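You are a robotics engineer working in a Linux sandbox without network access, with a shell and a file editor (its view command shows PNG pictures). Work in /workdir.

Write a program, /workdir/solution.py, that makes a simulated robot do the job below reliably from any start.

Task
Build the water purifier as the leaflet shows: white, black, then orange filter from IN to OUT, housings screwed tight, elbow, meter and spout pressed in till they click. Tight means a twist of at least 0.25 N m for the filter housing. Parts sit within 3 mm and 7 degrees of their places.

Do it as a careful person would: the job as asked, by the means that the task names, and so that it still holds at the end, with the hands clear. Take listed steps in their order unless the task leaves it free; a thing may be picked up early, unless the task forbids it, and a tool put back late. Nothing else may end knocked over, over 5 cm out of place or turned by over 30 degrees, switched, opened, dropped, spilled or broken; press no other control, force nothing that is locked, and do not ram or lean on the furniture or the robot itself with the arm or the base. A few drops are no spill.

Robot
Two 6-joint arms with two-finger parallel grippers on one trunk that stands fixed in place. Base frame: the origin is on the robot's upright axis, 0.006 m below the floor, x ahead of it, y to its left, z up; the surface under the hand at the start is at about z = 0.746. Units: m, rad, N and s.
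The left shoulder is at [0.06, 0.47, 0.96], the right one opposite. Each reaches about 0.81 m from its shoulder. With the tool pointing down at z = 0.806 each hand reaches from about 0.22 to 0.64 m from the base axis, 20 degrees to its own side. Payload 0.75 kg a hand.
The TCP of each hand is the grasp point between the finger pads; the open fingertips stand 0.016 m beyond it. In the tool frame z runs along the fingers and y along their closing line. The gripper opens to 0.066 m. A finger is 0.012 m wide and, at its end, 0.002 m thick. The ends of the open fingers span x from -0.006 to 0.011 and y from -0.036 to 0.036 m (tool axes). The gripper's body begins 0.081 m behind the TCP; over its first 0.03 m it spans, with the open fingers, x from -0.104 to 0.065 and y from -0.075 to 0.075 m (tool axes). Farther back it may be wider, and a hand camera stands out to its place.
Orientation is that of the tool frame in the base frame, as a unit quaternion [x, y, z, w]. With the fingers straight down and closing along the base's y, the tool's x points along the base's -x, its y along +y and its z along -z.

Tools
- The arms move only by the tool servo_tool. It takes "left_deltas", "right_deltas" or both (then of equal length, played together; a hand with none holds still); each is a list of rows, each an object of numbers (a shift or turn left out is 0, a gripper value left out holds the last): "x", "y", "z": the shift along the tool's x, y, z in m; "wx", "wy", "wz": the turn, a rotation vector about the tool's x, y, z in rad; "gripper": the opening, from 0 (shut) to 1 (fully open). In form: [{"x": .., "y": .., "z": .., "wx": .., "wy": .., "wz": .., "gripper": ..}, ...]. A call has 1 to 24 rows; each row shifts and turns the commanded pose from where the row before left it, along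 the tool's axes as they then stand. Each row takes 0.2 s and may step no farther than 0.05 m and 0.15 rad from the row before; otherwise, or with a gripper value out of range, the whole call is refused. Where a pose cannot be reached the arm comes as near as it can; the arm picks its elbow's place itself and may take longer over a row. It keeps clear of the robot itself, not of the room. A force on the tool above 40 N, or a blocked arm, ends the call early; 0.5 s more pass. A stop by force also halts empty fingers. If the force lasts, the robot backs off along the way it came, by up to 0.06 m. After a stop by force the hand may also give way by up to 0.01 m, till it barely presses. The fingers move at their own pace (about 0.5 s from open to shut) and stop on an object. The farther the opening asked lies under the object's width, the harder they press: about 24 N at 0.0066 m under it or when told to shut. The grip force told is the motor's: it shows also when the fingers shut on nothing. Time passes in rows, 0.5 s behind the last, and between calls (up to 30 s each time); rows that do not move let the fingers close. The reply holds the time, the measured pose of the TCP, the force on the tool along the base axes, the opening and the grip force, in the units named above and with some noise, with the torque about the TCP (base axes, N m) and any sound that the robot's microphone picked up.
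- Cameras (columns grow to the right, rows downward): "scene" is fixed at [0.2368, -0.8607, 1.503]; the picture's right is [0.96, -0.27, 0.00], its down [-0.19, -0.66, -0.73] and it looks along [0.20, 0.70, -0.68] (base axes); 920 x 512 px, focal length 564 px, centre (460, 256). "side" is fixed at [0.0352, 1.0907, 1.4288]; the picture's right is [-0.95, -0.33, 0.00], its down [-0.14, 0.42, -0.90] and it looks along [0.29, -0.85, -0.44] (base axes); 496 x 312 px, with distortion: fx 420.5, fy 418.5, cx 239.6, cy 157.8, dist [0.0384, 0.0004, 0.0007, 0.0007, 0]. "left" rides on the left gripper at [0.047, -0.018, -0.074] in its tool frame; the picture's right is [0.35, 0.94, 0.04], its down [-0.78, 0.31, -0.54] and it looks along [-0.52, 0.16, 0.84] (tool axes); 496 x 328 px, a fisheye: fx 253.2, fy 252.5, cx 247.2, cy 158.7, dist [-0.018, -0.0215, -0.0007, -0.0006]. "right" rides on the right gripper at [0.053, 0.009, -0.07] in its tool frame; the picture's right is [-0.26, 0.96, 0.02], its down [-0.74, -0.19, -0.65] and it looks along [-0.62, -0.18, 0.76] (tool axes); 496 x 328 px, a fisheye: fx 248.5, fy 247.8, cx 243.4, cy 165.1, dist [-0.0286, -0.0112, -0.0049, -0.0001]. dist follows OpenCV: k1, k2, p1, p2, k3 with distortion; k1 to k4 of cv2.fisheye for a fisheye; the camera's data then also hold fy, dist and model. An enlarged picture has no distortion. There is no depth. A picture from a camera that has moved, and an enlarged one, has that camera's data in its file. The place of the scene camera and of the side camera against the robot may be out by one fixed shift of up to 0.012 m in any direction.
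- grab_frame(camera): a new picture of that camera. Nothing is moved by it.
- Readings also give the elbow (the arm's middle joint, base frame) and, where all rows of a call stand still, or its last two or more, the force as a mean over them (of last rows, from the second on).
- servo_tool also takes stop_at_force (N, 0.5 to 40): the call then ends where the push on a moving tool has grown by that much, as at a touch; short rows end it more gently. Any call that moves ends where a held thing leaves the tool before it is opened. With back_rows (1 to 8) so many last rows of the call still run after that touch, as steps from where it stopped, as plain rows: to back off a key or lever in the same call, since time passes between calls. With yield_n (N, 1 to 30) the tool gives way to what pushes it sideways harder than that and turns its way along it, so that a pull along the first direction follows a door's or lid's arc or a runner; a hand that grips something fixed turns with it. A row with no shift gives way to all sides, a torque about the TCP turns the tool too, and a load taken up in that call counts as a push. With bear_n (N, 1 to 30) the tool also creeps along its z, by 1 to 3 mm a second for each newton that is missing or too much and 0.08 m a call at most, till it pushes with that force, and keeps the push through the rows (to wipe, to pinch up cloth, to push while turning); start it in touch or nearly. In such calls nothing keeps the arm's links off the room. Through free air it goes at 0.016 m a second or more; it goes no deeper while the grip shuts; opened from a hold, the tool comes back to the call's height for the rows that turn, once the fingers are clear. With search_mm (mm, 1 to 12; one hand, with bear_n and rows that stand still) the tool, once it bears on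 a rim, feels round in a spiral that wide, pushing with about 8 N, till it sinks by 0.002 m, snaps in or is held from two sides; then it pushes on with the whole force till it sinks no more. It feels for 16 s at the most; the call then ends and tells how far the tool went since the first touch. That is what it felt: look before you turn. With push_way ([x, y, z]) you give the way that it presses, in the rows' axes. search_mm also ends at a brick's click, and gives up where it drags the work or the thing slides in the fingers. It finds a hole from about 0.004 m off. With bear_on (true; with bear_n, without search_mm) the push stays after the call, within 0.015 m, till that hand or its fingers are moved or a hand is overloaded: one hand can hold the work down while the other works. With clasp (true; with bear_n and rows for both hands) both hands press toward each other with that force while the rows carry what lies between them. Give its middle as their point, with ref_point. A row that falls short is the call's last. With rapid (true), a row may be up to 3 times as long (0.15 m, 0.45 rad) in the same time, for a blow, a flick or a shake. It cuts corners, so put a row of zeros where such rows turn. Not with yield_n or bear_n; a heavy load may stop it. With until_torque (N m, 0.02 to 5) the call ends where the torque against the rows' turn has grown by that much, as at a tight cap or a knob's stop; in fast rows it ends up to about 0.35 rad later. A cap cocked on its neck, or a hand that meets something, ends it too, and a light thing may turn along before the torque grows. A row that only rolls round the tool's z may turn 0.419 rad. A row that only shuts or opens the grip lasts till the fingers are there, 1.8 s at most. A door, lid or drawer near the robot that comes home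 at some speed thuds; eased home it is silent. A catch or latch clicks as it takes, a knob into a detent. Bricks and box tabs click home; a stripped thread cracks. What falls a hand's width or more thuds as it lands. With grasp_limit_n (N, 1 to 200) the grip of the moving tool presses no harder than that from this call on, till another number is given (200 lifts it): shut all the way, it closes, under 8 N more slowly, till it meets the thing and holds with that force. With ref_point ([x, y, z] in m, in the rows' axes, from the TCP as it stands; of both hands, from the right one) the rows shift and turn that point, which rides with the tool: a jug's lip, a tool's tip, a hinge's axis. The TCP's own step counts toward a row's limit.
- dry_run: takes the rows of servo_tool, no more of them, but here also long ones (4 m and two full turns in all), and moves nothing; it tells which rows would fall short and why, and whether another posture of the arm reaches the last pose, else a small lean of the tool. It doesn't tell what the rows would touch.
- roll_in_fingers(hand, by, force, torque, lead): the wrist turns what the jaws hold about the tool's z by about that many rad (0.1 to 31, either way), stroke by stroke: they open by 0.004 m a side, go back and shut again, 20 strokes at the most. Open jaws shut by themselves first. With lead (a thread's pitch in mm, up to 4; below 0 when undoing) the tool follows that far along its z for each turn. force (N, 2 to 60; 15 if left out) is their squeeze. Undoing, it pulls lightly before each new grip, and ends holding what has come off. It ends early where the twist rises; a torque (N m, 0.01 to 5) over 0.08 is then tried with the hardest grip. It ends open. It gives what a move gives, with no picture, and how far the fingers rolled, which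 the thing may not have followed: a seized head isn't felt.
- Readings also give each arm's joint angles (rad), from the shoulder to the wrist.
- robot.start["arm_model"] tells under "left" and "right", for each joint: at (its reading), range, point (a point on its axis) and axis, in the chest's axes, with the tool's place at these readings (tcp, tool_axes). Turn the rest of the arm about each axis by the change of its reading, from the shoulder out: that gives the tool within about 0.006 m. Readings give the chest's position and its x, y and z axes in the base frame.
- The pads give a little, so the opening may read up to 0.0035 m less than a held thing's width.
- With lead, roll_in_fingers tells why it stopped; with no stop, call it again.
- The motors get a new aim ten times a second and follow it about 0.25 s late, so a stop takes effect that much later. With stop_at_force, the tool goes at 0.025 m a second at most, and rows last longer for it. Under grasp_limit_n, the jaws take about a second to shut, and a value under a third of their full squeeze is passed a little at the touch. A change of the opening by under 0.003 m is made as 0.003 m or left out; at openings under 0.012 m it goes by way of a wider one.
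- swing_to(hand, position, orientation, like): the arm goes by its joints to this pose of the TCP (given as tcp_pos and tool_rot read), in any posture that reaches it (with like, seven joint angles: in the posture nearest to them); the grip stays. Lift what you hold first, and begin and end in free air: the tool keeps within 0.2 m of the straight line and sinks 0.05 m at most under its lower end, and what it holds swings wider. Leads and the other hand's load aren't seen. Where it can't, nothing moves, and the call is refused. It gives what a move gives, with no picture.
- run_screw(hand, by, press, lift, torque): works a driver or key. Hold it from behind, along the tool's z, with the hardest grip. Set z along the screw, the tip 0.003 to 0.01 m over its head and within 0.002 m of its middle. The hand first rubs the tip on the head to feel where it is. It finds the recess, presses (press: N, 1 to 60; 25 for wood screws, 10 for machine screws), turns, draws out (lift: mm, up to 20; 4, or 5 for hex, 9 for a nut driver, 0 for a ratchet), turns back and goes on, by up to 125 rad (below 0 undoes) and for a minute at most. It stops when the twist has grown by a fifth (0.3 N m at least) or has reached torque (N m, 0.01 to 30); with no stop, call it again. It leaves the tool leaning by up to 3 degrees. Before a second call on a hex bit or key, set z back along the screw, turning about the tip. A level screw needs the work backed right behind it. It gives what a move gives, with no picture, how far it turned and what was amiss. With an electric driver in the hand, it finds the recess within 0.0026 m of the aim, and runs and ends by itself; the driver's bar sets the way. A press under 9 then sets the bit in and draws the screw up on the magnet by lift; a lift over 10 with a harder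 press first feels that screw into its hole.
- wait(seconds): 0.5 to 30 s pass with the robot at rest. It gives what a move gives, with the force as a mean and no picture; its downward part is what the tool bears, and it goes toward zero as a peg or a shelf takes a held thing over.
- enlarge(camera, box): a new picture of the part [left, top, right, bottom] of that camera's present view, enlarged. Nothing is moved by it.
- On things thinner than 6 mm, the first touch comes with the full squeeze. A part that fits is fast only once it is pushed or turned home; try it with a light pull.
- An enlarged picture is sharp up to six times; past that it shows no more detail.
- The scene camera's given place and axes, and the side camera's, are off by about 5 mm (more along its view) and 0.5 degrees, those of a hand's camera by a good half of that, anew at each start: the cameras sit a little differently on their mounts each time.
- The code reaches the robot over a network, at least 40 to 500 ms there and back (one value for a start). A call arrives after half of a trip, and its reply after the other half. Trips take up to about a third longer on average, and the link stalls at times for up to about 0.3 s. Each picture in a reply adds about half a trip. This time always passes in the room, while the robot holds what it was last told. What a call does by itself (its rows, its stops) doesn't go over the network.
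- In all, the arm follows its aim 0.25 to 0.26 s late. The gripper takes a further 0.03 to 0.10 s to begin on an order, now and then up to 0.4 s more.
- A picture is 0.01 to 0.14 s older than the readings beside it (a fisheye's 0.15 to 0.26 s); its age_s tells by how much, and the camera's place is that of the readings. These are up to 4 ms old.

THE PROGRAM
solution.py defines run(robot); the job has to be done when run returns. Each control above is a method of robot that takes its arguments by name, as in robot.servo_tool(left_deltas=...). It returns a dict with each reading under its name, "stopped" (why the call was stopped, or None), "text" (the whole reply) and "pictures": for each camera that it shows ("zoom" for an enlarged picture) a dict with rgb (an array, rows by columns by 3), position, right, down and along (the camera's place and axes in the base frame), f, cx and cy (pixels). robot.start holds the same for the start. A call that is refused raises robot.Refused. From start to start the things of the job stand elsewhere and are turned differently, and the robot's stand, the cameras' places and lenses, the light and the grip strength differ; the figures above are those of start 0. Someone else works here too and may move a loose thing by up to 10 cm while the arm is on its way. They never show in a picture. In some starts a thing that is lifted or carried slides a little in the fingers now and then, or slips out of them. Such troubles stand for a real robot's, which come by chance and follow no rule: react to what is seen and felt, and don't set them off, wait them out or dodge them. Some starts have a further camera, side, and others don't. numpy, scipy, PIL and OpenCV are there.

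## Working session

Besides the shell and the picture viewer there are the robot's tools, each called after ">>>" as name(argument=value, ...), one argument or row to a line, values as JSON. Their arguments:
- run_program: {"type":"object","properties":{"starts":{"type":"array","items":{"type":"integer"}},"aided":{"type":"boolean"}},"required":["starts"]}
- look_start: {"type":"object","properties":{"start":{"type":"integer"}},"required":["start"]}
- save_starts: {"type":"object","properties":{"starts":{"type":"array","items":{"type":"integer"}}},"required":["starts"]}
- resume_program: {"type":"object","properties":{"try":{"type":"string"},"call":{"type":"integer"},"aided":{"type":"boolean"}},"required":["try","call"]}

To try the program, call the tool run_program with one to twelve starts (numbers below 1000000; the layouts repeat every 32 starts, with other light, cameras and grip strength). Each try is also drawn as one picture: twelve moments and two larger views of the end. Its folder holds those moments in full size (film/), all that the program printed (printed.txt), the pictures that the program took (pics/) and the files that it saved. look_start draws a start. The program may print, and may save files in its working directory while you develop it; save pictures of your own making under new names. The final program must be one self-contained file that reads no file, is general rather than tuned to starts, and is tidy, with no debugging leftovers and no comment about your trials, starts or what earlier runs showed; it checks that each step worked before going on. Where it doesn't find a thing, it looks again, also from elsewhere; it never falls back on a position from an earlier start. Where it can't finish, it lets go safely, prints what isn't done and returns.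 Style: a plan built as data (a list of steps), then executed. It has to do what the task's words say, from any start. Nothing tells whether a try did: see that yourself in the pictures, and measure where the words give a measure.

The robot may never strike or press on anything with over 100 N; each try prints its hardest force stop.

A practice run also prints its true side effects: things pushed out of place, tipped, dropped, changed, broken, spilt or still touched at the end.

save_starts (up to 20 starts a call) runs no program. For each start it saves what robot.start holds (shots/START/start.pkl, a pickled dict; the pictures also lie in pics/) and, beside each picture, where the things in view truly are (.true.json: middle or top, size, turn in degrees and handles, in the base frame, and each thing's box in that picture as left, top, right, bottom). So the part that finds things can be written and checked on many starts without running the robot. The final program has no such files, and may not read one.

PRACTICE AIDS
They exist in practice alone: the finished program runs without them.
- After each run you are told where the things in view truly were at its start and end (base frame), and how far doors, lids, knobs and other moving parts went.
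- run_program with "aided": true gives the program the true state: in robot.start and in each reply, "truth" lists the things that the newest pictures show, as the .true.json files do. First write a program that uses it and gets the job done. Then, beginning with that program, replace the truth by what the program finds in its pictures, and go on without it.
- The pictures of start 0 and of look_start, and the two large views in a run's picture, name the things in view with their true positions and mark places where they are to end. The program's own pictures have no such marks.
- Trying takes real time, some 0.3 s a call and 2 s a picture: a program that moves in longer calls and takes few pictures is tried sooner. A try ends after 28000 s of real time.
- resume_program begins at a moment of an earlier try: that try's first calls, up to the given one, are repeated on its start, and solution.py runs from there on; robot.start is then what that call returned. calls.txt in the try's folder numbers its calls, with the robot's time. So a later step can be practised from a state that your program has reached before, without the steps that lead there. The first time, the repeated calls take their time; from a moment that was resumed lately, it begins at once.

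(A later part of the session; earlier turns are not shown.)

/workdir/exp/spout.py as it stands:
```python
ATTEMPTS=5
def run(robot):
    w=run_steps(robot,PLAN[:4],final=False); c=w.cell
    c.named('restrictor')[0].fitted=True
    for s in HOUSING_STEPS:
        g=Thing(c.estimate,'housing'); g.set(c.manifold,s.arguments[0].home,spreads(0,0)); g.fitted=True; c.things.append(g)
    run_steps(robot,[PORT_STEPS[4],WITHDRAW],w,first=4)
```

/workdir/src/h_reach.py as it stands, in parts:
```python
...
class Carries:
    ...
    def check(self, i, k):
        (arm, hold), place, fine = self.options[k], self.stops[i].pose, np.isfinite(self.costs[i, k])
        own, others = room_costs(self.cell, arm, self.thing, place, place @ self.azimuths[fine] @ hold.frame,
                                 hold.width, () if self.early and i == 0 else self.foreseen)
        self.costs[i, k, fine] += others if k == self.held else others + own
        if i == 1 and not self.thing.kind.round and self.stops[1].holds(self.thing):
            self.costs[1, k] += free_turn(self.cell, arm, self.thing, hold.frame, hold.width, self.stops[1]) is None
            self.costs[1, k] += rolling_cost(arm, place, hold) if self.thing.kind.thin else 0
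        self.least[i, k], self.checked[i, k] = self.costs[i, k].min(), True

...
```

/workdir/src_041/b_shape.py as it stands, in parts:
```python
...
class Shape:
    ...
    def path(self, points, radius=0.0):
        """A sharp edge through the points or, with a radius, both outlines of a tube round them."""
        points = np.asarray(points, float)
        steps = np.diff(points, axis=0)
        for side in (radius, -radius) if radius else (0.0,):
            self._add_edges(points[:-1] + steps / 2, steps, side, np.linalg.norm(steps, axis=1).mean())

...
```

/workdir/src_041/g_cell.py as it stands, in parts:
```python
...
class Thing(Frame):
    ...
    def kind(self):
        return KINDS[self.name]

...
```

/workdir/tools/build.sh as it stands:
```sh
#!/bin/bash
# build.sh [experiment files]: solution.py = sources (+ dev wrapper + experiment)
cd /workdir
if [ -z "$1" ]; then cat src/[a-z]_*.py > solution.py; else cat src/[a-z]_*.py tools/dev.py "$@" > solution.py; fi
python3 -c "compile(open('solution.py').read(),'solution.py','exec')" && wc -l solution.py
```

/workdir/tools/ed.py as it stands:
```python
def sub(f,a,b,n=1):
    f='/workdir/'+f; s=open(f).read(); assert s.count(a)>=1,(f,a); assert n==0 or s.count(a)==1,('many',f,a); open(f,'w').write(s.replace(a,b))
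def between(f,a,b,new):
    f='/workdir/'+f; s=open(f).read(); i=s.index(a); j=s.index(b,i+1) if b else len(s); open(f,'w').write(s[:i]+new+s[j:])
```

>>> run_program(
  starts=[114,135,132,111,118,128,101,112,100,2],
  aided=true,
)

```text
start 114: the program ran to its end; ended at 1325 s after 634 calls; force stops 0; side effects: none; picture: runs/043_start114/film.png
truly, at the start (base frame, m): sealing ring middle [0.362, -0.056, 0.758], turned 81.0 degrees; white filter middle [0.499, -0.304, 0.789], turned 64.0 degrees; filter plug middle [0.607, -0.15, 0.75], turned 36.0 degrees; sealing ring middle [0.344, -0.148, 0.758], turned 78.0 degrees; black filter middle [0.339, -0.426, 0.789], turned -169.0 degrees; filter plug middle [0.5, -0.477, 0.75], turned -167.0 degrees; sealing ring middle [0.323, -0.232, 0.758], turned 77.0 degrees; orange filter middle [0.601, -0.495, 0.789], turned -92.0 degrees; filter plug middle [0.612, -0.3, 0.75], turned 155.0 degrees; inlet strainer middle [0.333, 0.37, 0.751], turned 91.0 degrees; flow restrictor middle [0.443, -0.29, 0.751], turned 139.0 degrees; filter housing middle [0.642, 0.121, 0.771], turned 32.0 degrees; filter housing middle [0.711, 0.368, 0.771], turned 38.0 degrees; filter housing middle [0.525, 0.157, 0.771], turned -121.0 degrees; inlet elbow middle [0.375, 0.143, 0.751], turned 134.0 degrees; pressure meter middle [0.605, 0.315, 0.763], turned -7.0 degrees
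truly, at the end (base frame, m): sealing ring middle [0.362, -0.056, 0.758], turned 81.0 degrees; white filter middle [0.499, -0.304, 0.789], turned 64.0 degrees; filter plug middle [0.607, -0.15, 0.75], turned 36.0 degrees; sealing ring middle [0.344, -0.148, 0.758], turned 78.0 degrees; black filter middle [0.339, -0.426, 0.789], turned -169.0 degrees; filter plug middle [0.5, -0.477, 0.75], turned -167.0 degrees; sealing ring middle [0.323, -0.232, 0.758], turned 77.0 degrees; orange filter middle [0.601, -0.495, 0.789], turned -92.0 degrees; filter plug middle [0.612, -0.3, 0.75], turned 155.0 degrees; inlet strainer middle [0.333, 0.37, 0.751], turned 91.0 degrees; flow restrictor middle [0.443, -0.29, 0.751], turned 139.0 degrees; filter housing middle [0.642, 0.121, 0.771], turned 32.0 degrees; filter housing middle [0.711, 0.368, 0.771], turned 38.0 degrees; filter housing middle [0.525, 0.157, 0.771], turned -121.0 degrees; inlet elbow middle [0.375, 0.143, 0.751], turned 134.0 degrees; pressure meter middle [0.605, 0.315, 0.763], turned -7.0 degrees
DONE 
calls 82 pics 46 sim 126s cpu 13s mem 277MB
DONE 227:fingers missed spout|306:fingers missed spout|398:spout is not seen in fingers|535:spout is not seen in fingers
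calls 634 pics 211 sim 1324s cpu 315s mem 323MB

start 135: the program ran to its end; ended at 3030 s after 1286 calls; force stops 0; side effects: none; picture: runs/043_start135/film.png
truly, at the start (base frame, m): sealing ring middle [0.329, -0.007, 0.76], turned -72.0 degrees; white filter middle [0.516, -0.571, 0.791], turned 61.0 degrees; filter plug middle [0.536, -0.264, 0.752], turned -168.0 degrees; sealing ring middle [0.327, -0.096, 0.76], turned -92.0 degrees; black filter middle [0.44, -0.246, 0.791], turned -58.0 degrees; filter plug middle [0.313, -0.328, 0.752], turned 52.0 degrees; sealing ring middle [0.326, -0.187, 0.76], turned 89.0 degrees; orange filter middle [0.601, -0.117, 0.791], turned -127.0 degrees; filter plug middle [0.462, -0.321, 0.752], turned -112.0 degrees; inlet strainer middle [0.287, -0.266, 0.752], turned 10.0 degrees; flow restrictor middle [0.372, 0.429, 0.752], turned 30.0 degrees; filter housing middle [0.534, 0.157, 0.773], turned -5.0 degrees; filter housing middle [0.553, 0.25, 0.773], turned -20.0 degrees; filter housing middle [0.438, 0.32, 0.773], turned 59.0 degrees; inlet elbow middle [0.351, 0.109, 0.753], turned -3.0 degrees; pressure meter middle [0.304, 0.371, 0.764], turned 23.0 degrees
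truly, at the end (base frame, m): sealing ring middle [0.329, -0.007, 0.76], turned -72.0 degrees; white filter middle [0.516, -0.571, 0.791], turned 61.0 degrees; filter plug middle [0.536, -0.264, 0.752], turned -168.0 degrees; sealing ring middle [0.327, -0.096, 0.76], turned -92.0 degrees; black filter middle [0.44, -0.246, 0.791], turned -58.0 degrees; filter plug middle [0.313, -0.328, 0.752], turned 52.0 degrees; sealing ring middle [0.326, -0.187, 0.76], turned 89.0 degrees; orange filter middle [0.601, -0.117, 0.791], turned -127.0 degrees; filter plug middle [0.462, -0.321, 0.752], turned -112.0 degrees; inlet strainer middle [0.287, -0.266, 0.752], turned 10.0 degrees; flow restrictor middle [0.372, 0.429, 0.752], turned 30.0 degrees; filter housing middle [0.534, 0.157, 0.773], turned -5.0 degrees; filter housing middle [0.553, 0.25, 0.773], turned -20.0 degrees; filter housing middle [0.438, 0.32, 0.773], turned 59.0 degrees; inlet elbow middle [0.351, 0.109, 0.753], turned -3.0 degrees; pressure meter middle [0.304, 0.371, 0.764], turned 23.0 degrees
DONE 
calls 85 pics 49 sim 140s cpu 14s mem 272MB
FAILED 4 click the spout into OUT 375:spout did not get home|679:spout did not get home|1009:spout did not get home|1060:something held right arm up|1283:spout did not get home
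calls 1286 pics 336 sim 3029s cpu 691s mem 332MB

start 132: the program ran to its end; ended at 2616 s after 1144 calls; force stops 0; side effects: none; picture: runs/043_start132/film.png
truly, at the start (base frame, m): sealing ring middle [0.3, -0.055, 0.753], turned 102.0 degrees; white filter middle [0.503, -0.623, 0.784], turned -110.0 degrees; filter plug middle [0.498, -0.489, 0.745], turned 161.0 degrees; sealing ring middle [0.314, -0.149, 0.753], turned -103.0 degrees; black filter middle [0.42, -0.418, 0.784], turned -172.0 degrees; filter plug middle [0.245, -0.23, 0.745], turned 74.0 degrees; sealing ring middle [0.329, -0.234, 0.753], turned 95.0 degrees; orange filter middle [0.537, -0.334, 0.784], turned -136.0 degrees; filter plug middle [0.347, -0.323, 0.745], turned -168.0 degrees; inlet strainer middle [0.249, 0.06, 0.746], turned -166.0 degrees; flow restrictor middle [0.324, -0.511, 0.746], turned 4.0 degrees; filter housing middle [0.568, 0.115, 0.766], turned 127.0 degrees; filter housing middle [0.363, 0.386, 0.766], turned -84.0 degrees; filter housing middle [0.43, 0.106, 0.766], turned 130.0 degrees; inlet elbow middle [0.322, 0.251, 0.747], turned 156.0 degrees; pressure meter middle [0.258, 0.293, 0.758], turned 50.0 degrees
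truly, at the end (base frame, m): sealing ring middle [0.3, -0.055, 0.753], turned 102.0 degrees; white filter middle [0.503, -0.623, 0.784], turned -110.0 degrees; filter plug middle [0.498, -0.489, 0.745], turned 161.0 degrees; sealing ring middle [0.314, -0.149, 0.753], turned -103.0 degrees; black filter middle [0.42, -0.418, 0.784], turned -172.0 degrees; filter plug middle [0.245, -0.23, 0.745], turned 74.0 degrees; sealing ring middle [0.329, -0.234, 0.753], turned 95.0 degrees; orange filter middle [0.537, -0.334, 0.784], turned -136.0 degrees; filter plug middle [0.347, -0.323, 0.745], turned -168.0 degrees; inlet strainer middle [0.249, 0.06, 0.746], turned -166.0 degrees; flow restrictor middle [0.324, -0.511, 0.746], turned 4.0 degrees; filter housing middle [0.568, 0.115, 0.766], turned 127.0 degrees; filter housing middle [0.363, 0.386, 0.766], turned -84.0 degrees; filter housing middle [0.43, 0.106, 0.766], turned 130.0 degrees; inlet elbow middle [0.322, 0.251, 0.747], turned 156.0 degrees; pressure meter middle [0.258, 0.293, 0.758], turned 50.0 degrees
DONE 
calls 95 pics 57 sim 121s cpu 15s mem 286MB
FAILED 4 click the spout into OUT 251:something held right arm up|507:spout did not get home|719:spout did not get home|930:spout did not get home|1141:spout did not get home
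calls 1144 pics 304 sim 2616s cpu 855s mem 321MB

start 111: the program ran to its end; ended at 3139 s after 1188 calls; force stops 0; side effects: none; picture: runs/043_start111/film.png
truly, at the start (base frame, m): sealing ring middle [0.299, 0.082, 0.751], turned -100.0 degrees; white filter middle [0.614, -0.364, 0.782], turned 16.0 degrees; filter plug middle [0.562, -0.014, 0.743], turned 115.0 degrees; sealing ring middle [0.282, -0.002, 0.751], turned -106.0 degrees; black filter middle [0.411, -0.436, 0.782], turned 148.0 degrees; filter plug middle [0.294, -0.178, 0.743], turned -138.0 degrees; sealing ring middle [0.264, -0.095, 0.751], turned 77.0 degrees; orange filter middle [0.409, -0.208, 0.782], turned 20.0 degrees; filter plug middle [0.264, -0.249, 0.743], turned -16.0 degrees; inlet strainer middle [0.307, -0.287, 0.743], turned 21.0 degrees; flow restrictor middle [0.595, 0.371, 0.743], turned 38.0 degrees; filter housing middle [0.498, 0.245, 0.764], turned -74.0 degrees; filter housing middle [0.431, 0.496, 0.764], turned -166.0 degrees; filter housing middle [0.704, 0.432, 0.764], turned 5.0 degrees; inlet elbow middle [0.347, 0.374, 0.744], turned -161.0 degrees; pressure meter middle [0.693, 0.282, 0.755], turned -85.0 degrees
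truly, at the end (base frame, m): sealing ring middle [0.299, 0.082, 0.751], turned -100.0 degrees; white filter middle [0.614, -0.364, 0.782], turned 16.0 degrees; filter plug middle [0.562, -0.014, 0.743], turned 115.0 degrees; sealing ring middle [0.282, -0.002, 0.751], turned -106.0 degrees; black filter middle [0.411, -0.436, 0.782], turned 148.0 degrees; filter plug middle [0.294, -0.178, 0.743], turned -138.0 degrees; sealing ring middle [0.264, -0.095, 0.751], turned 77.0 degrees; orange filter middle [0.409, -0.208, 0.782], turned 20.0 degrees; filter plug middle [0.264, -0.249, 0.743], turned -16.0 degrees; inlet strainer middle [0.307, -0.287, 0.743], turned 21.0 degrees; flow restrictor middle [0.595, 0.371, 0.743], turned 38.0 degrees; filter housing middle [0.498, 0.245, 0.764], turned -74.0 degrees; filter housing middle [0.431, 0.496, 0.764], turned -166.0 degrees; filter housing middle [0.704, 0.432, 0.764], turned 5.0 degrees; inlet elbow middle [0.347, 0.374, 0.744], turned -161.0 degrees; pressure meter middle [0.693, 0.282, 0.755], turned -85.0 degrees
DONE 
calls 79 pics 46 sim 131s cpu 15s mem 284MB
FAILED 4 click the spout into OUT 317:spout did not get home|534:spout did not get home|751:spout did not get home|968:spout did not get home|1185:spout did not get home
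calls 1188 pics 298 sim 3139s cpu 876s mem 284MB

start 118: the program ran to its end; ended at 2472 s after 1209 calls; force stops 0; side effects: none; picture: runs/043_start118/film.png
truly, at the start (base frame, m): sealing ring middle [0.326, -0.133, 0.758], turned -69.0 degrees; white filter middle [0.634, -0.369, 0.789], turned -86.0 degrees; filter plug middle [0.349, -0.558, 0.75], turned -87.0 degrees; sealing ring middle [0.329, -0.223, 0.758], turned 92.0 degrees; black filter middle [0.347, -0.463, 0.789], turned -43.0 degrees; filter plug middle [0.592, -0.31, 0.75], turned -17.0 degrees; sealing ring middle [0.332, -0.312, 0.758], turned 92.0 degrees; orange filter middle [0.552, -0.741, 0.789], turned 59.0 degrees; filter plug middle [0.516, -0.444, 0.75], turned -120.0 degrees; inlet strainer middle [0.524, 0.165, 0.751], turned -147.0 degrees; flow restrictor middle [0.304, -0.55, 0.751], turned 96.0 degrees; filter housing middle [0.618, 0.036, 0.771], turned -109.0 degrees; filter housing middle [0.609, 0.219, 0.771], turned -160.0 degrees; filter housing middle [0.447, 0.074, 0.771], turned 92.0 degrees; inlet elbow middle [0.505, 0.024, 0.751], turned 18.0 degrees; pressure meter middle [0.59, -0.181, 0.763], turned 133.0 degrees
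truly, at the end (base frame, m): sealing ring middle [0.326, -0.133, 0.758], turned -69.0 degrees; white filter middle [0.634, -0.369, 0.789], turned -86.0 degrees; filter plug middle [0.349, -0.558, 0.75], turned -87.0 degrees; sealing ring middle [0.329, -0.223, 0.758], turned 92.0 degrees; black filter middle [0.347, -0.463, 0.789], turned -43.0 degrees; filter plug middle [0.592, -0.31, 0.75], turned -17.0 degrees; sealing ring middle [0.332, -0.312, 0.758], turned 92.0 degrees; orange filter middle [0.552, -0.741, 0.789], turned 59.0 degrees; filter plug middle [0.516, -0.444, 0.75], turned -120.0 degrees; inlet strainer middle [0.524, 0.165, 0.751], turned -147.0 degrees; flow restrictor middle [0.304, -0.55, 0.751], turned 96.0 degrees; filter housing middle [0.618, 0.036, 0.771], turned -109.0 degrees; filter housing middle [0.609, 0.219, 0.771], turned -160.0 degrees; filter housing middle [0.447, 0.074, 0.771], turned 92.0 degrees; inlet elbow middle [0.505, 0.024, 0.751], turned 18.0 degrees; pressure meter middle [0.59, -0.181, 0.763], turned 133.0 degrees
DONE 
calls 95 pics 60 sim 130s cpu 17s mem 265MB
FAILED 4 click the spout into OUT 329:spout did not get home|541:spout did not get home|769:spout did not get home|991:spout did not get home|1206:spout did not get home
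calls 1209 pics 312 sim 2471s cpu 331s mem 265MB

start 128: the program ran to its end; ended at 2552 s after 1198 calls; force stops 0; side effects: none; picture: runs/043_start128/film.png
truly, at the start (base frame, m): sealing ring middle [0.335, -0.027, 0.763], turned 99.0 degrees; white filter middle [0.454, -0.326, 0.794], turned 52.0 degrees; filter plug middle [0.516, -0.413, 0.755], turned -53.0 degrees; sealing ring middle [0.346, -0.117, 0.763], turned 97.0 degrees; black filter middle [0.593, -0.472, 0.794], turned -7.0 degrees; filter plug middle [0.675, 0.083, 0.755], turned 20.0 degrees; sealing ring middle [0.356, -0.206, 0.763], turned -64.0 degrees; orange filter middle [0.416, -0.414, 0.794], turned 152.0 degrees; filter plug middle [0.47, -0.499, 0.755], turned 16.0 degrees; inlet strainer middle [0.565, -0.561, 0.755], turned -157.0 degrees; flow restrictor middle [0.316, -0.321, 0.755], turned 160.0 degrees; filter housing middle [0.669, 0.235, 0.776], turned 96.0 degrees; filter housing middle [0.4, 0.363, 0.776], turned -162.0 degrees; filter housing middle [0.514, 0.181, 0.776], turned -75.0 degrees; inlet elbow middle [0.361, 0.259, 0.755], turned 60.0 degrees; pressure meter middle [0.583, 0.075, 0.767], turned -111.0 degrees
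truly, at the end (base frame, m): sealing ring middle [0.335, -0.027, 0.763], turned 99.0 degrees; white filter middle [0.454, -0.326, 0.794], turned 52.0 degrees; filter plug middle [0.516, -0.413, 0.755], turned -53.0 degrees; sealing ring middle [0.346, -0.117, 0.763], turned 97.0 degrees; black filter middle [0.593, -0.472, 0.794], turned -7.0 degrees; filter plug middle [0.675, 0.083, 0.755], turned 20.0 degrees; sealing ring middle [0.356, -0.206, 0.763], turned -64.0 degrees; orange filter middle [0.416, -0.414, 0.794], turned 152.0 degrees; filter plug middle [0.47, -0.499, 0.755], turned 16.0 degrees; inlet strainer middle [0.565, -0.561, 0.755], turned -157.0 degrees; flow restrictor middle [0.316, -0.321, 0.755], turned 160.0 degrees; filter housing middle [0.669, 0.235, 0.776], turned 96.0 degrees; filter housing middle [0.4, 0.363, 0.776], turned -162.0 degrees; filter housing middle [0.514, 0.181, 0.776], turned -75.0 degrees; inlet elbow middle [0.361, 0.259, 0.755], turned 60.0 degrees; pressure meter middle [0.583, 0.075, 0.767], turned -111.0 degrees
DONE 
calls 87 pics 52 sim 124s cpu 14s mem 286MB
FAILED 4 click the spout into OUT 322:spout did not get home|541:spout did not get home|758:spout did not get home|976:spout did not get home|1194:spout did not get home
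calls 1198 pics 303 sim 2552s cpu 438s mem 286MB

start 101: the program ran to its end; ended at 2935 s after 1365 calls; force stops 0; side effects: none; picture: runs/043_start101/film.png
truly, at the start (base frame, m): sealing ring middle [0.288, 0.019, 0.76], turned -77.0 degrees; white filter middle [0.36, -0.308, 0.791], turned -105.0 degrees; filter plug middle [0.59, -0.312, 0.752], turned 13.0 degrees; sealing ring middle [0.31, -0.068, 0.76], turned -79.0 degrees; black filter middle [0.327, -0.412, 0.791], turned -60.0 degrees; filter plug middle [0.617, -0.452, 0.752], turned -28.0 degrees; sealing ring middle [0.332, -0.155, 0.76], turned 104.0 degrees; orange filter middle [0.509, -0.328, 0.791], turned -87.0 degrees; filter plug middle [0.612, -0.104, 0.752], turned -151.0 degrees; inlet strainer middle [0.597, -0.173, 0.753], turned -79.0 degrees; flow restrictor middle [0.527, 0.133, 0.753], turned 151.0 degrees; filter housing middle [0.595, 0.045, 0.773], turned -57.0 degrees; filter housing middle [0.404, 0.373, 0.773], turned 14.0 degrees; filter housing middle [0.711, 0.251, 0.773], turned -70.0 degrees; inlet elbow middle [0.329, 0.101, 0.753], turned -76.0 degrees; pressure meter middle [0.542, 0.215, 0.765], turned -55.0 degrees
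truly, at the end (base frame, m): sealing ring middle [0.288, 0.019, 0.76], turned -77.0 degrees; white filter middle [0.36, -0.308, 0.791], turned -105.0 degrees; filter plug middle [0.59, -0.312, 0.752], turned 13.0 degrees; sealing ring middle [0.31, -0.068, 0.76], turned -79.0 degrees; black filter middle [0.327, -0.412, 0.791], turned -60.0 degrees; filter plug middle [0.617, -0.452, 0.752], turned -28.0 degrees; sealing ring middle [0.332, -0.155, 0.76], turned 104.0 degrees; orange filter middle [0.509, -0.328, 0.791], turned -87.0 degrees; filter plug middle [0.612, -0.104, 0.752], turned -151.0 degrees; inlet strainer middle [0.597, -0.173, 0.753], turned -79.0 degrees; flow restrictor middle [0.527, 0.133, 0.753], turned 151.0 degrees; filter housing middle [0.595, 0.045, 0.773], turned -57.0 degrees; filter housing middle [0.404, 0.373, 0.773], turned 14.0 degrees; filter housing middle [0.711, 0.251, 0.773], turned -70.0 degrees; inlet elbow middle [0.329, 0.101, 0.753], turned -76.0 degrees; pressure meter middle [0.542, 0.215, 0.765], turned -55.0 degrees
DONE 
calls 87 pics 51 sim 116s cpu 16s mem 291MB
FAILED 4 click the spout into OUT 361:spout did not get home|654:spout did not get home|881:spout did not get home|1138:spout slid in fingers|1361:spout did not get home
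calls 1365 pics 348 sim 2934s cpu 809s mem 291MB

start 112: the program ran to its end; ended at 3180 s after 1224 calls; force stops 0; side effects: none; picture: runs/043_start112/film.png
truly, at the start (base frame, m): sealing ring middle [0.354, 0.048, 0.761], turned 97.0 degrees; white filter middle [0.345, -0.247, 0.792], turned 2.0 degrees; filter plug middle [0.556, -0.216, 0.753], turned -106.0 degrees; sealing ring middle [0.365, -0.041, 0.761], turned -61.0 degrees; black filter middle [0.6, -0.115, 0.792], turned -17.0 degrees; filter plug middle [0.625, -0.362, 0.753], turned -139.0 degrees; sealing ring middle [0.373, -0.131, 0.761], turned 93.0 degrees; orange filter middle [0.378, -0.466, 0.792], turned -57.0 degrees; filter plug middle [0.605, -0.039, 0.753], turned -19.0 degrees; inlet strainer middle [0.487, -0.379, 0.753], turned 117.0 degrees; flow restrictor middle [0.519, -0.332, 0.753], turned 114.0 degrees; filter housing middle [0.478, 0.19, 0.774], turned 22.0 degrees; filter housing middle [0.629, 0.353, 0.774], turned -32.0 degrees; filter housing middle [0.467, 0.455, 0.774], turned 6.0 degrees; inlet elbow middle [0.465, 0.344, 0.754], turned 20.0 degrees; pressure meter middle [0.274, 0.366, 0.765], turned -126.0 degrees
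truly, at the end (base frame, m): sealing ring middle [0.354, 0.048, 0.761], turned 97.0 degrees; white filter middle [0.345, -0.247, 0.792], turned 2.0 degrees; filter plug middle [0.556, -0.216, 0.753], turned -106.0 degrees; sealing ring middle [0.365, -0.041, 0.761], turned -61.0 degrees; black filter middle [0.6, -0.115, 0.792], turned -17.0 degrees; filter plug middle [0.625, -0.362, 0.753], turned -139.0 degrees; sealing ring middle [0.373, -0.131, 0.761], turned 93.0 degrees; orange filter middle [0.378, -0.466, 0.792], turned -57.0 degrees; filter plug middle [0.605, -0.039, 0.753], turned -19.0 degrees; inlet strainer middle [0.487, -0.379, 0.753], turned 117.0 degrees; flow restrictor middle [0.519, -0.332, 0.753], turned 114.0 degrees; filter housing middle [0.478, 0.19, 0.774], turned 22.0 degrees; filter housing middle [0.629, 0.353, 0.774], turned -32.0 degrees; filter housing middle [0.467, 0.455, 0.774], turned 6.0 degrees; inlet elbow middle [0.465, 0.344, 0.754], turned 20.0 degrees; pressure meter middle [0.274, 0.366, 0.765], turned -126.0 degrees
DONE 
calls 104 pics 68 sim 175s cpu 20s mem 280MB
FAILED 4 click the spout into OUT 341:spout did not get home|564:spout did not get home|781:spout did not get home|998:spout did not get home|1220:spout did not get home
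calls 1224 pics 320 sim 3178s cpu 460s mem 280MB

start 100: the program ran to its end; ended at 528 s after 293 calls; force stops 0; side effects: none; picture: runs/043_start100/film.png
truly, at the start (base frame, m): sealing ring middle [0.3, -0.055, 0.753], turned 102.0 degrees; white filter middle [0.503, -0.623, 0.784], turned -110.0 degrees; filter plug middle [0.498, -0.489, 0.745], turned 161.0 degrees; sealing ring middle [0.314, -0.149, 0.753], turned -103.0 degrees; black filter middle [0.42, -0.418, 0.784], turned -172.0 degrees; filter plug middle [0.245, -0.23, 0.745], turned 74.0 degrees; sealing ring middle [0.329, -0.234, 0.753], turned 95.0 degrees; orange filter middle [0.537, -0.334, 0.784], turned -136.0 degrees; filter plug middle [0.347, -0.323, 0.745], turned -168.0 degrees; inlet strainer middle [0.249, 0.06, 0.746], turned -166.0 degrees; flow restrictor middle [0.324, -0.511, 0.746], turned 4.0 degrees; filter housing middle [0.568, 0.115, 0.766], turned 127.0 degrees; filter housing middle [0.363, 0.386, 0.766], turned -84.0 degrees; filter housing middle [0.43, 0.106, 0.766], turned 130.0 degrees; inlet elbow middle [0.322, 0.251, 0.747], turned 156.0 degrees; pressure meter middle [0.258, 0.293, 0.758], turned 50.0 degrees
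truly, at the end (base frame, m): sealing ring middle [0.3, -0.055, 0.753], turned 102.0 degrees; white filter middle [0.503, -0.623, 0.784], turned -110.0 degrees; filter plug middle [0.498, -0.489, 0.745], turned 161.0 degrees; sealing ring middle [0.314, -0.149, 0.753], turned -103.0 degrees; black filter middle [0.42, -0.418, 0.784], turned -172.0 degrees; filter plug middle [0.245, -0.23, 0.745], turned 74.0 degrees; sealing ring middle [0.329, -0.234, 0.753], turned 95.0 degrees; orange filter middle [0.537, -0.334, 0.784], turned -136.0 degrees; filter plug middle [0.347, -0.323, 0.745], turned -168.0 degrees; inlet strainer middle [0.249, 0.06, 0.746], turned -166.0 degrees; flow restrictor middle [0.324, -0.511, 0.746], turned 4.0 degrees; filter housing middle [0.568, 0.115, 0.766], turned 127.0 degrees; filter housing middle [0.363, 0.386, 0.766], turned -84.0 degrees; filter housing middle [0.43, 0.106, 0.766], turned 130.0 degrees; inlet elbow middle [0.322, 0.252, 0.747], turned 156.0 degrees; pressure meter middle [0.258, 0.293, 0.758], turned 50.0 degrees
DONE 
calls 101 pics 64 sim 131s cpu 19s mem 286MB
DONE 
calls 293 pics 111 sim 527s cpu 119s mem 286MB

start 2: the program ran to its end; ended at 1861 s after 913 calls; force stops 0; side effects: none; picture: runs/043_start2/film.png
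truly, at the start (base frame, m): sealing ring middle [0.348, 0.025, 0.748], turned 92.0 degrees; white filter middle [0.767, -0.32, 0.779], turned 42.0 degrees; filter plug middle [0.278, -0.112, 0.74], turned 29.0 degrees; sealing ring middle [0.352, -0.07, 0.748], turned -88.0 degrees; black filter middle [0.335, -0.256, 0.779], turned -70.0 degrees; filter plug middle [0.429, -0.449, 0.74], turned 171.0 degrees; sealing ring middle [0.353, -0.155, 0.748], turned 92.0 degrees; orange filter middle [0.489, -0.35, 0.779], turned 86.0 degrees; filter plug middle [0.413, -0.1, 0.74], turned -34.0 degrees; inlet strainer middle [0.454, -0.256, 0.74], turned 132.0 degrees; flow restrictor middle [0.519, -0.244, 0.74], turned -68.0 degrees; filter housing middle [0.351, 0.443, 0.761], turned 29.0 degrees; filter housing middle [0.537, 0.184, 0.761], turned -175.0 degrees; filter housing middle [0.607, 0.417, 0.761], turned -150.0 degrees; inlet elbow middle [0.527, 0.275, 0.741], turned -14.0 degrees; pressure meter middle [0.303, 0.191, 0.752], turned 84.0 degrees
truly, at the end (base frame, m): sealing ring middle [0.348, 0.025, 0.748], turned 92.0 degrees; white filter middle [0.767, -0.32, 0.779], turned 42.0 degrees; filter plug middle [0.278, -0.112, 0.74], turned 29.0 degrees; sealing ring middle [0.352, -0.07, 0.748], turned -88.0 degrees; black filter middle [0.335, -0.256, 0.779], turned -70.0 degrees; filter plug middle [0.429, -0.449, 0.74], turned 171.0 degrees; sealing ring middle [0.353, -0.155, 0.748], turned 92.0 degrees; orange filter middle [0.489, -0.35, 0.779], turned 86.0 degrees; filter plug middle [0.413, -0.1, 0.74], turned -34.0 degrees; inlet strainer middle [0.454, -0.256, 0.74], turned 132.0 degrees; flow restrictor middle [0.519, -0.244, 0.74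], turned -68.0 degrees; filter housing middle [0.351, 0.443, 0.761], turned 29.0 degrees; filter housing middle [0.537, 0.184, 0.761], turned -175.0 degrees; filter housing middle [0.607, 0.417, 0.761], turned -150.0 degrees; inlet elbow middle [0.527, 0.275, 0.741], turned -14.0 degrees; pressure meter middle [0.303, 0.191, 0.752], turned 84.0 degrees
DONE 
calls 90 pics 55 sim 120s cpu 16s mem 281MB
FAILED 4 click the spout into OUT 118:spout did not go down into its place|419:spout did not get home|448:spout did not go down into its place|693:spout did not get home|910:spout did not get home
calls 913 pics 249 sim 1861s cpu 412s mem 288MB
```

```bash
cd /workdir && for s in 128 111 100; do echo == $s; grep -E " LEG |SEEN spout|SOUND|TROUBLE|CLOSED" runs/043_start$s/log.txt | cut -c1-150 | head -16; done
```

```text
== 128
  87  124.2 LEG spout 3.2 0.6s right  tilt 51>50 w12 from [404.3 114.9 807.3] to [ -78. -125.   24.] yaw 180 True
  98  142.6 CLOSED spout op 10.6 of 11.8 [-0.3 -0.3  0.6  0.2 -0.  -0.4]
 104  148.1 LEG spout 2.1 0.0s right held tilt 50>50 w12 from [402.  112.4 832.9] to [ -78. -125.   24.] yaw 180 True
 135  196.0 SEEN spout True [ -79.  -124.5   21.9   -3.1   -1.2 -176.2]
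 135  196.0 LEG spout 2.6 2.1s right  tilt 3>0 w12 from [ 442.7 -264.7  852.1] to [ -78. -125.   21.] yaw 180 True
 145  211.7 CLOSED spout op 10.6 of 11.8 [-0.7 -0.6 -1.6 -0.1 -0.   0.1]
 145  211.7 LEG spout 4.6 2.7s right held tilt 4>0 w12 from [ 442.  -265.9  851.9] to [ -78. -125.   24.] yaw -30 False
 167  266.6 SEEN spout True [ -78.  -125.    23.     2.3   -2.4  -28.2]
 167  266.6 LEG spout 2.6 2.9s right  tilt 3>0 w12 from [ 492.6 -274.4  853.1] to [ -78. -125.   24.] yaw 180 True
 178  289.0 CLOSED spout op 10.6 of 11.8 [-1.2 -1.  -0.4 -0.1  0.   0. ]
 178  289.0 LEG spout 4.6 7.2s right held tilt 3>0 w12 from [ 492.9 -274.   852.9] to [ -78. -125.   24.] yaw -30 False
 198  336.1 SEEN spout True [ -77.5 -125.    23.1    2.9   -1.8  -29.5]
 198  336.1 LEG spout 2.7 4.5s right  tilt 3>0 w12 from [ 493.4 -274.5  852.9] to [ -78. -125.   24.] yaw 180 True
 209  359.5 CLOSED spout op 10.6 of 11.8 [-1.2 -0.2 -0.   0.1  0.2  0. ]
 209  359.5 LEG spout 4.6 7.4s right held tilt 3>0 w12 from [ 493.8 -274.5  852.6] to [ -78. -125.   24.] yaw -30 False
 229  406.4 SEEN spout True [ -77.5 -125.7   22.7    2.8   -1.5  -31.4]
== 111
  79  131.2 LEG spout 3.3 1.1s left  tilt 41>40 w12 from [363.8 222.5 794.7] to [ -78. -125.   24.] yaw 180 True
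  91  155.6 CLOSED spout op 10.5 of 11.8 [-0.3 -0.7  0.2  0.   0.2  0.1]
  95  159.3 LEG spout 2.4 0.0s left held tilt 41>41 w12 from [363.7 220.1 826.8] to [ -78. -125.   24.] yaw 180 True
 129  219.6 SEEN spout True [ -78.4 -124.9   22.1   -2.9    0.3  177.3]
 129  219.6 LEG spout 4.8 20.6s right  tilt 8>10 w12 from [340.5 -96.3 839. ] to [ -78. -125.   21.] yaw 180 True
 139  255.0 CLOSED spout op 10.5 of 11.8 [-0.  -0.2  0.3  0.1 -0.1  0. ]
 139  255.0 LEG spout 5.9 12.6s right held tilt 8>10 w12 from [340.3 -96.2 839.2] to [ -78. -125.   24.] yaw -60 False
 161  320.5 SEEN spout True [ -77.9 -125.3   23.7    1.9   -1.3  -55.9]
 161  320.5 LEG spout 3.5 5.9s right  tilt 8>10 w12 from [ 379.  -122.2  840.8] to [ -78. -125.   24.] yaw 180 True
 172  345.9 CLOSED spout op 10.5 of 11.8 [ 1.  -0.2 -0.1 -0.   0.1  0.1]
 172  345.9 LEG spout 5.7 20.0s right held tilt 8>10 w12 from [ 380.2 -122.   840.3] to [ -78. -125.   24.] yaw -30 False
 193  409.3 SEEN spout True [ -77.8 -125.3   23.5    2.8    0.4  -25.1]
 193  409.3 LEG spout 3.7 7.3s right  tilt 7>10 w12 from [ 388.8 -112.1  840.1] to [ -78. -125.   24.] yaw 180 True
 204  436.3 CLOSED spout op 10.5 of 11.8 [ 0.1 -0.4 -0.2  0.1  0.   0.1]
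 204  436.3 LEG spout 5.6 21.7s right held tilt 8>10 w12 from [ 389.3 -110.8  839.5] to [ -78. -125.   24.] yaw -30 False
 224  498.1 SEEN spout True [ -77.8 -125.3   23.5    2.8    0.5  -27.7]
== 100
 101  131.1 LEG spout 2.7 0.9s right  tilt 30>30 w12 from [301.1  89.1 798.7] to [ -78. -125.   24.] yaw 180 True
 111  143.9 CLOSED spout op 10.5 of 11.8 [-0.8 -1.3 -0.9 -0.1  0.1 -0. ]
 119  151.3 LEG spout 2.0 0.0s right held tilt 29>30 w12 from [298.1  88.2 823.4] to [ -78. -125.   24.] yaw 180 True
 150  196.3 SEEN spout True [ -79.  -124.5   21.8   -2.9   -0.4 -179.9]
 150  196.3 LEG spout 3.8 6.3s right  tilt 13>10 w12 from [ 396.  -263.8  842.5] to [ -78. -125.   21.] yaw 180 True
 161  220.7 CLOSED spout op 10.7 of 11.8 [ 2.2 -1.5 -2.1  0.5  0.4 -0.1]
 161  220.7 LEG spout 5.8 10.1s right held tilt 14>11 w12 from [ 396.3 -263.2  842.3] to [ -78. -125.   24.] yaw -120 False
 199  294.5 SEEN spout True [ -77.9 -125.    22.4   -0.4   -3.2 -117.1]
 199  294.5 LEG spout 3.8 7.1s right  tilt 13>10 w12 from [ 414.1 -286.   842.7] to [ -78. -125.   24.] yaw 180 True
 209  315.9 CLOSED spout op 10.6 of 11.8 [ 0.1 -0.3 -1.3  0.1 -0.  -0.1]
 209  315.9 LEG spout 5.8 17.5s right held tilt 14>10 w12 from [ 413.4 -287.6  842.4] to [ -78. -125.   24.] yaw -120 False
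 229  371.0 SEEN spout True [ -78.2 -124.8   22.5   -1.3   -2.4 -121.8]
 229  371.0 LEG spout 3.8 7.1s right  tilt 13>10 w12 from [ 411.2 -284.4  842.7] to [ -78. -125.   24.] yaw 180 True
 239  392.5 CLOSED spout op 10.6 of 11.8 [-0.5 -0.2 -1.6  0.2 -0.  -0.1]
 239  392.5 LEG spout 5.8 15.9s right held tilt 13>10 w12 from [ 409.9 -286.3  842.4] to [ -78. -125.   24.] yaw -120 False
 259  446.0 SEEN spout True [ -77.9 -124.9   22.5   -1.6   -3.2 -118.7]
```

```bash
cd /workdir && python - <<'E'
import sys; sys.path.insert(0,'tools')
from ed import *
sub('src/h_reach.py','if self.thing.kind.thin else 0','if self.thing.kind.thin and k != self.held else 0')
sub('exp/spout.py','ATTEMPTS=5','ATTEMPTS=3')
E
tools/build.sh exp/spout.py; grep -E " LEG |SEEN spout|SOUND|TROUBLE|CLOSED|INHAND|see .* spout (False|None)" runs/043_start114/log.txt | cut -c1-140 | sed -n 8,60p
```

```text
2944 solution.py
 142  241.0 CLOSED spout op 10.5 of 11.8 [-0.9 -0.4 -0.3 -0.1 -0.3  0. ]
 149  247.8   INHAND spout [-0.8  1.9  1.1 -0.7 -1.  -0.6]
 149  247.8 LEG spout 2.0 0.0s right held tilt 30>31 w12 from [446.8  27.1 855.4] to [ -78. -125.   24.] yaw 180 True
 157  266.5   INHAND spout [-0.   0.2 -1.3 -0.2  0.8 -0.2]
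 184  316.7 SEEN spout True [ -79.1 -124.8   20.3   -2.2    0.6  176.8]
 184  316.7 LEG spout 4.5 12.3s right  tilt 8>10 w12 from [ 411.3 -159.8  842.6] to [ -78. -125.   21.] yaw 180 True
 194  343.2 CLOSED spout op 10.5 of 11.8 [-0.4 -0.1 -0.9  0.  -0.  -0.1]
 194  343.2 LEG spout 6.4 9.0s right held tilt 8>10 w12 from [ 409.8 -160.7  842.9] to [ -78. -125.   24.] yaw -30 False
 216  405.2 SEEN spout True [ -77.9 -124.9   23.5    3.1   -1.3  -27.7]
 216  405.2 LEG spout 4.3 7.6s right  tilt 8>10 w12 from [ 459.5 -178.6  845.3] to [ -78. -125.   24.] yaw 180 True
 227  432.8 TROUBLE the fingers missed the spout
 227  432.8 CLOSED spout op 17.4 of 11.8 [ 0.4  0.2  0.2 -0.1  0.1  0.2]
 263  485.7 SEEN spout True [ -77.5 -123.8   22.6    3.5   -1.   -29.1]
 263  485.7 LEG spout 4.4 17.1s right  tilt 7>10 w12 from [ 459.9 -177.7  844.1] to [ -78. -125.   24.] yaw 180 True
 274  522.5 CLOSED spout op 10.5 of 11.8 [ 0.6  0.6 -0.2 -0.2  0.1  0.1]
 274  522.5 LEG spout 6.3 16.7s right held tilt 7>10 w12 from [ 458.4 -179.   843.8] to [ -78. -125.   24.] yaw -60 False
 295  581.9 SEEN spout True [ -77.8 -125.    23.3    2.3   -1.6  -56. ]
 295  581.9 LEG spout 4.4 15.2s right  tilt 8>10 w12 from [ 450.1 -186.5  845. ] to [ -78. -125.   24.] yaw 180 True
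 306  616.9 TROUBLE the fingers missed the spout
 306  616.9 CLOSED spout op 17.4 of 11.8 [-0.3 -0.5  0.5  0.  -0.1  0.1]
 331  656.4    see right spout False e0.43 c0.70 s0.95 [-1.4  1.1 -1.1 -0.5 -3.2  5.1]
 334  662.9    see right spout False e0.43 c0.70 s0.77 [  1.4  -3.8   4.2   4.2 -11.1  13.2]
 337  669.0 SEEN spout True [ -77.7 -123.8   23.     2.6   -1.9   72.4]
 337  669.0 LEG spout 4.4 18.6s right  tilt 13>10 w12 from [ 448.8 -144.2  846.2] to [ -78. -125.   24.] yaw 180 True
 340  691.5    see right spout False e0.27 c0.70 s1.00 [ 0.3 -0.1  0.1  0.  -0.2  0. ]
 345  695.5    see right spout False e0.47 c0.70 s1.00 [-1.4  5.4  2.4  0.1  0.3 -0.4]
 351  701.0 CLOSED spout op 10.5 of 11.8 [-0.8  0.3 -0.3  0.1  0.   0.2]
 351  701.0 LEG spout 6.4 16.7s right held tilt 13>10 w12 from [ 448.6 -145.7  846.1] to [ -78. -125.   24.] yaw 60 False
 371  756.8    see right spout False e0.47 c0.70 s0.97 [ -1.5   0.5  -0.8  -3.5   1.7 -22.2]
 371  756.8 SEEN spout True [ -77.6 -125.1   23.2   -0.1   -1.6   53.6]
 371  756.8 LEG spout 4.4 19.2s right  tilt 12>10 w12 from [ 452.7 -149.   846.7] to [ -78. -125.   24.] yaw 180 True
 374  779.9    see right spout False e0.45 c0.70 s1.00 [-1.8  4.2  2.2  0.   0.6 -1.4]
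 375  779.9    see scene spout False e0.48 c0.70 s0.89 [ 0.  -0.4  1.1  0.6 -0.6  0. ]
 379  783.9    see right spout False e0.32 c0.70 s1.00 [-1.   3.7  1.1  0.1  0.6 -1. ]
 385  789.5 CLOSED spout op 10.5 of 11.8 [-0.4  1.1 -0.1 -0.1  0.1 -0. ]
 385  789.5 LEG spout 6.4 13.6s right held tilt 12>10 w12 from [ 453.2 -149.8  846.6] to [ -78. -125.   24.] yaw -30 False
 390  807.5    see right spout False e0.39 c0.70 s1.00 [ 0.4 -0.4 -2.9  2.2  0.   0.1]
 390  807.5   INHAND spout [0. 0. 0. 0. 0. 0.]
 398  822.5    see right spout False e0.43 c0.70 s1.00 [ 0.6 -0.7 -0.  -1.6 -0.4 -0.1]
 398  822.5   INHAND spout [ 1.7  0.1  0.7 -1.2  1.8  0. ]
 398  822.5 TROUBLE the spout is not seen in the fingers
 398  822.5 LEG spout 2.0 0.0s right held tilt 10>8 w12 from [ 454.4 -177.5  872.5] to [ -78. -125.   24.] yaw 180 True
 410  848.6   INHAND spout [ 0.1  0.8  1.3 -0.5 -0.4  1.1]
 425  870.6    see scene spout False e0.46 c0.70 s0.89 [0.1 0.1 0.6 1.7 5.1 0.2]
 437  899.3    see right spout False e0.41 c0.70 s0.96 [ 1.1  2.  -8.8 -6.5 -5.6 10.8]
 437  899.3 SEEN spout True [ -77.9 -124.8   23.9    2.1    1.4  174.1]
 437  899.3 LEG spout 4.9 15.0s right  tilt 12>10 w12 from [ 416.3 -157.8  847.7] to [ -78. -125.   21.] yaw 180 True
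 440  920.4    see right spout False e0.48 c0.70 s1.00 [-7.4  3.7  2.4  0.  -0.1 -0.2]
 449  929.3 CLOSED spout op 10.5 of 11.8 [-0.4  0.6 -0.9 -0.2 -0.3 -0.3]
 449  929.3 LEG spout 6.5 9.2s right held tilt 13>10 w12 from [ 413.4 -159.3  847.3] to [ -78. -125.   24.] yaw -60 False
 469  983.9    see right spout False e0.43 c0.70 s0.85 [ 0.1 -0.6  2.6 -0.7  3.3 -6.6]
 472  990.4    see right spout False e0.31 c0.70 s0.97 [-1.1 -3.7 -0.4 -1.4  0.1  0.8]
 472  990.4 SEEN spout True [ -77.8 -124.8   22.6   -2.7    0.3  -67.7]
```

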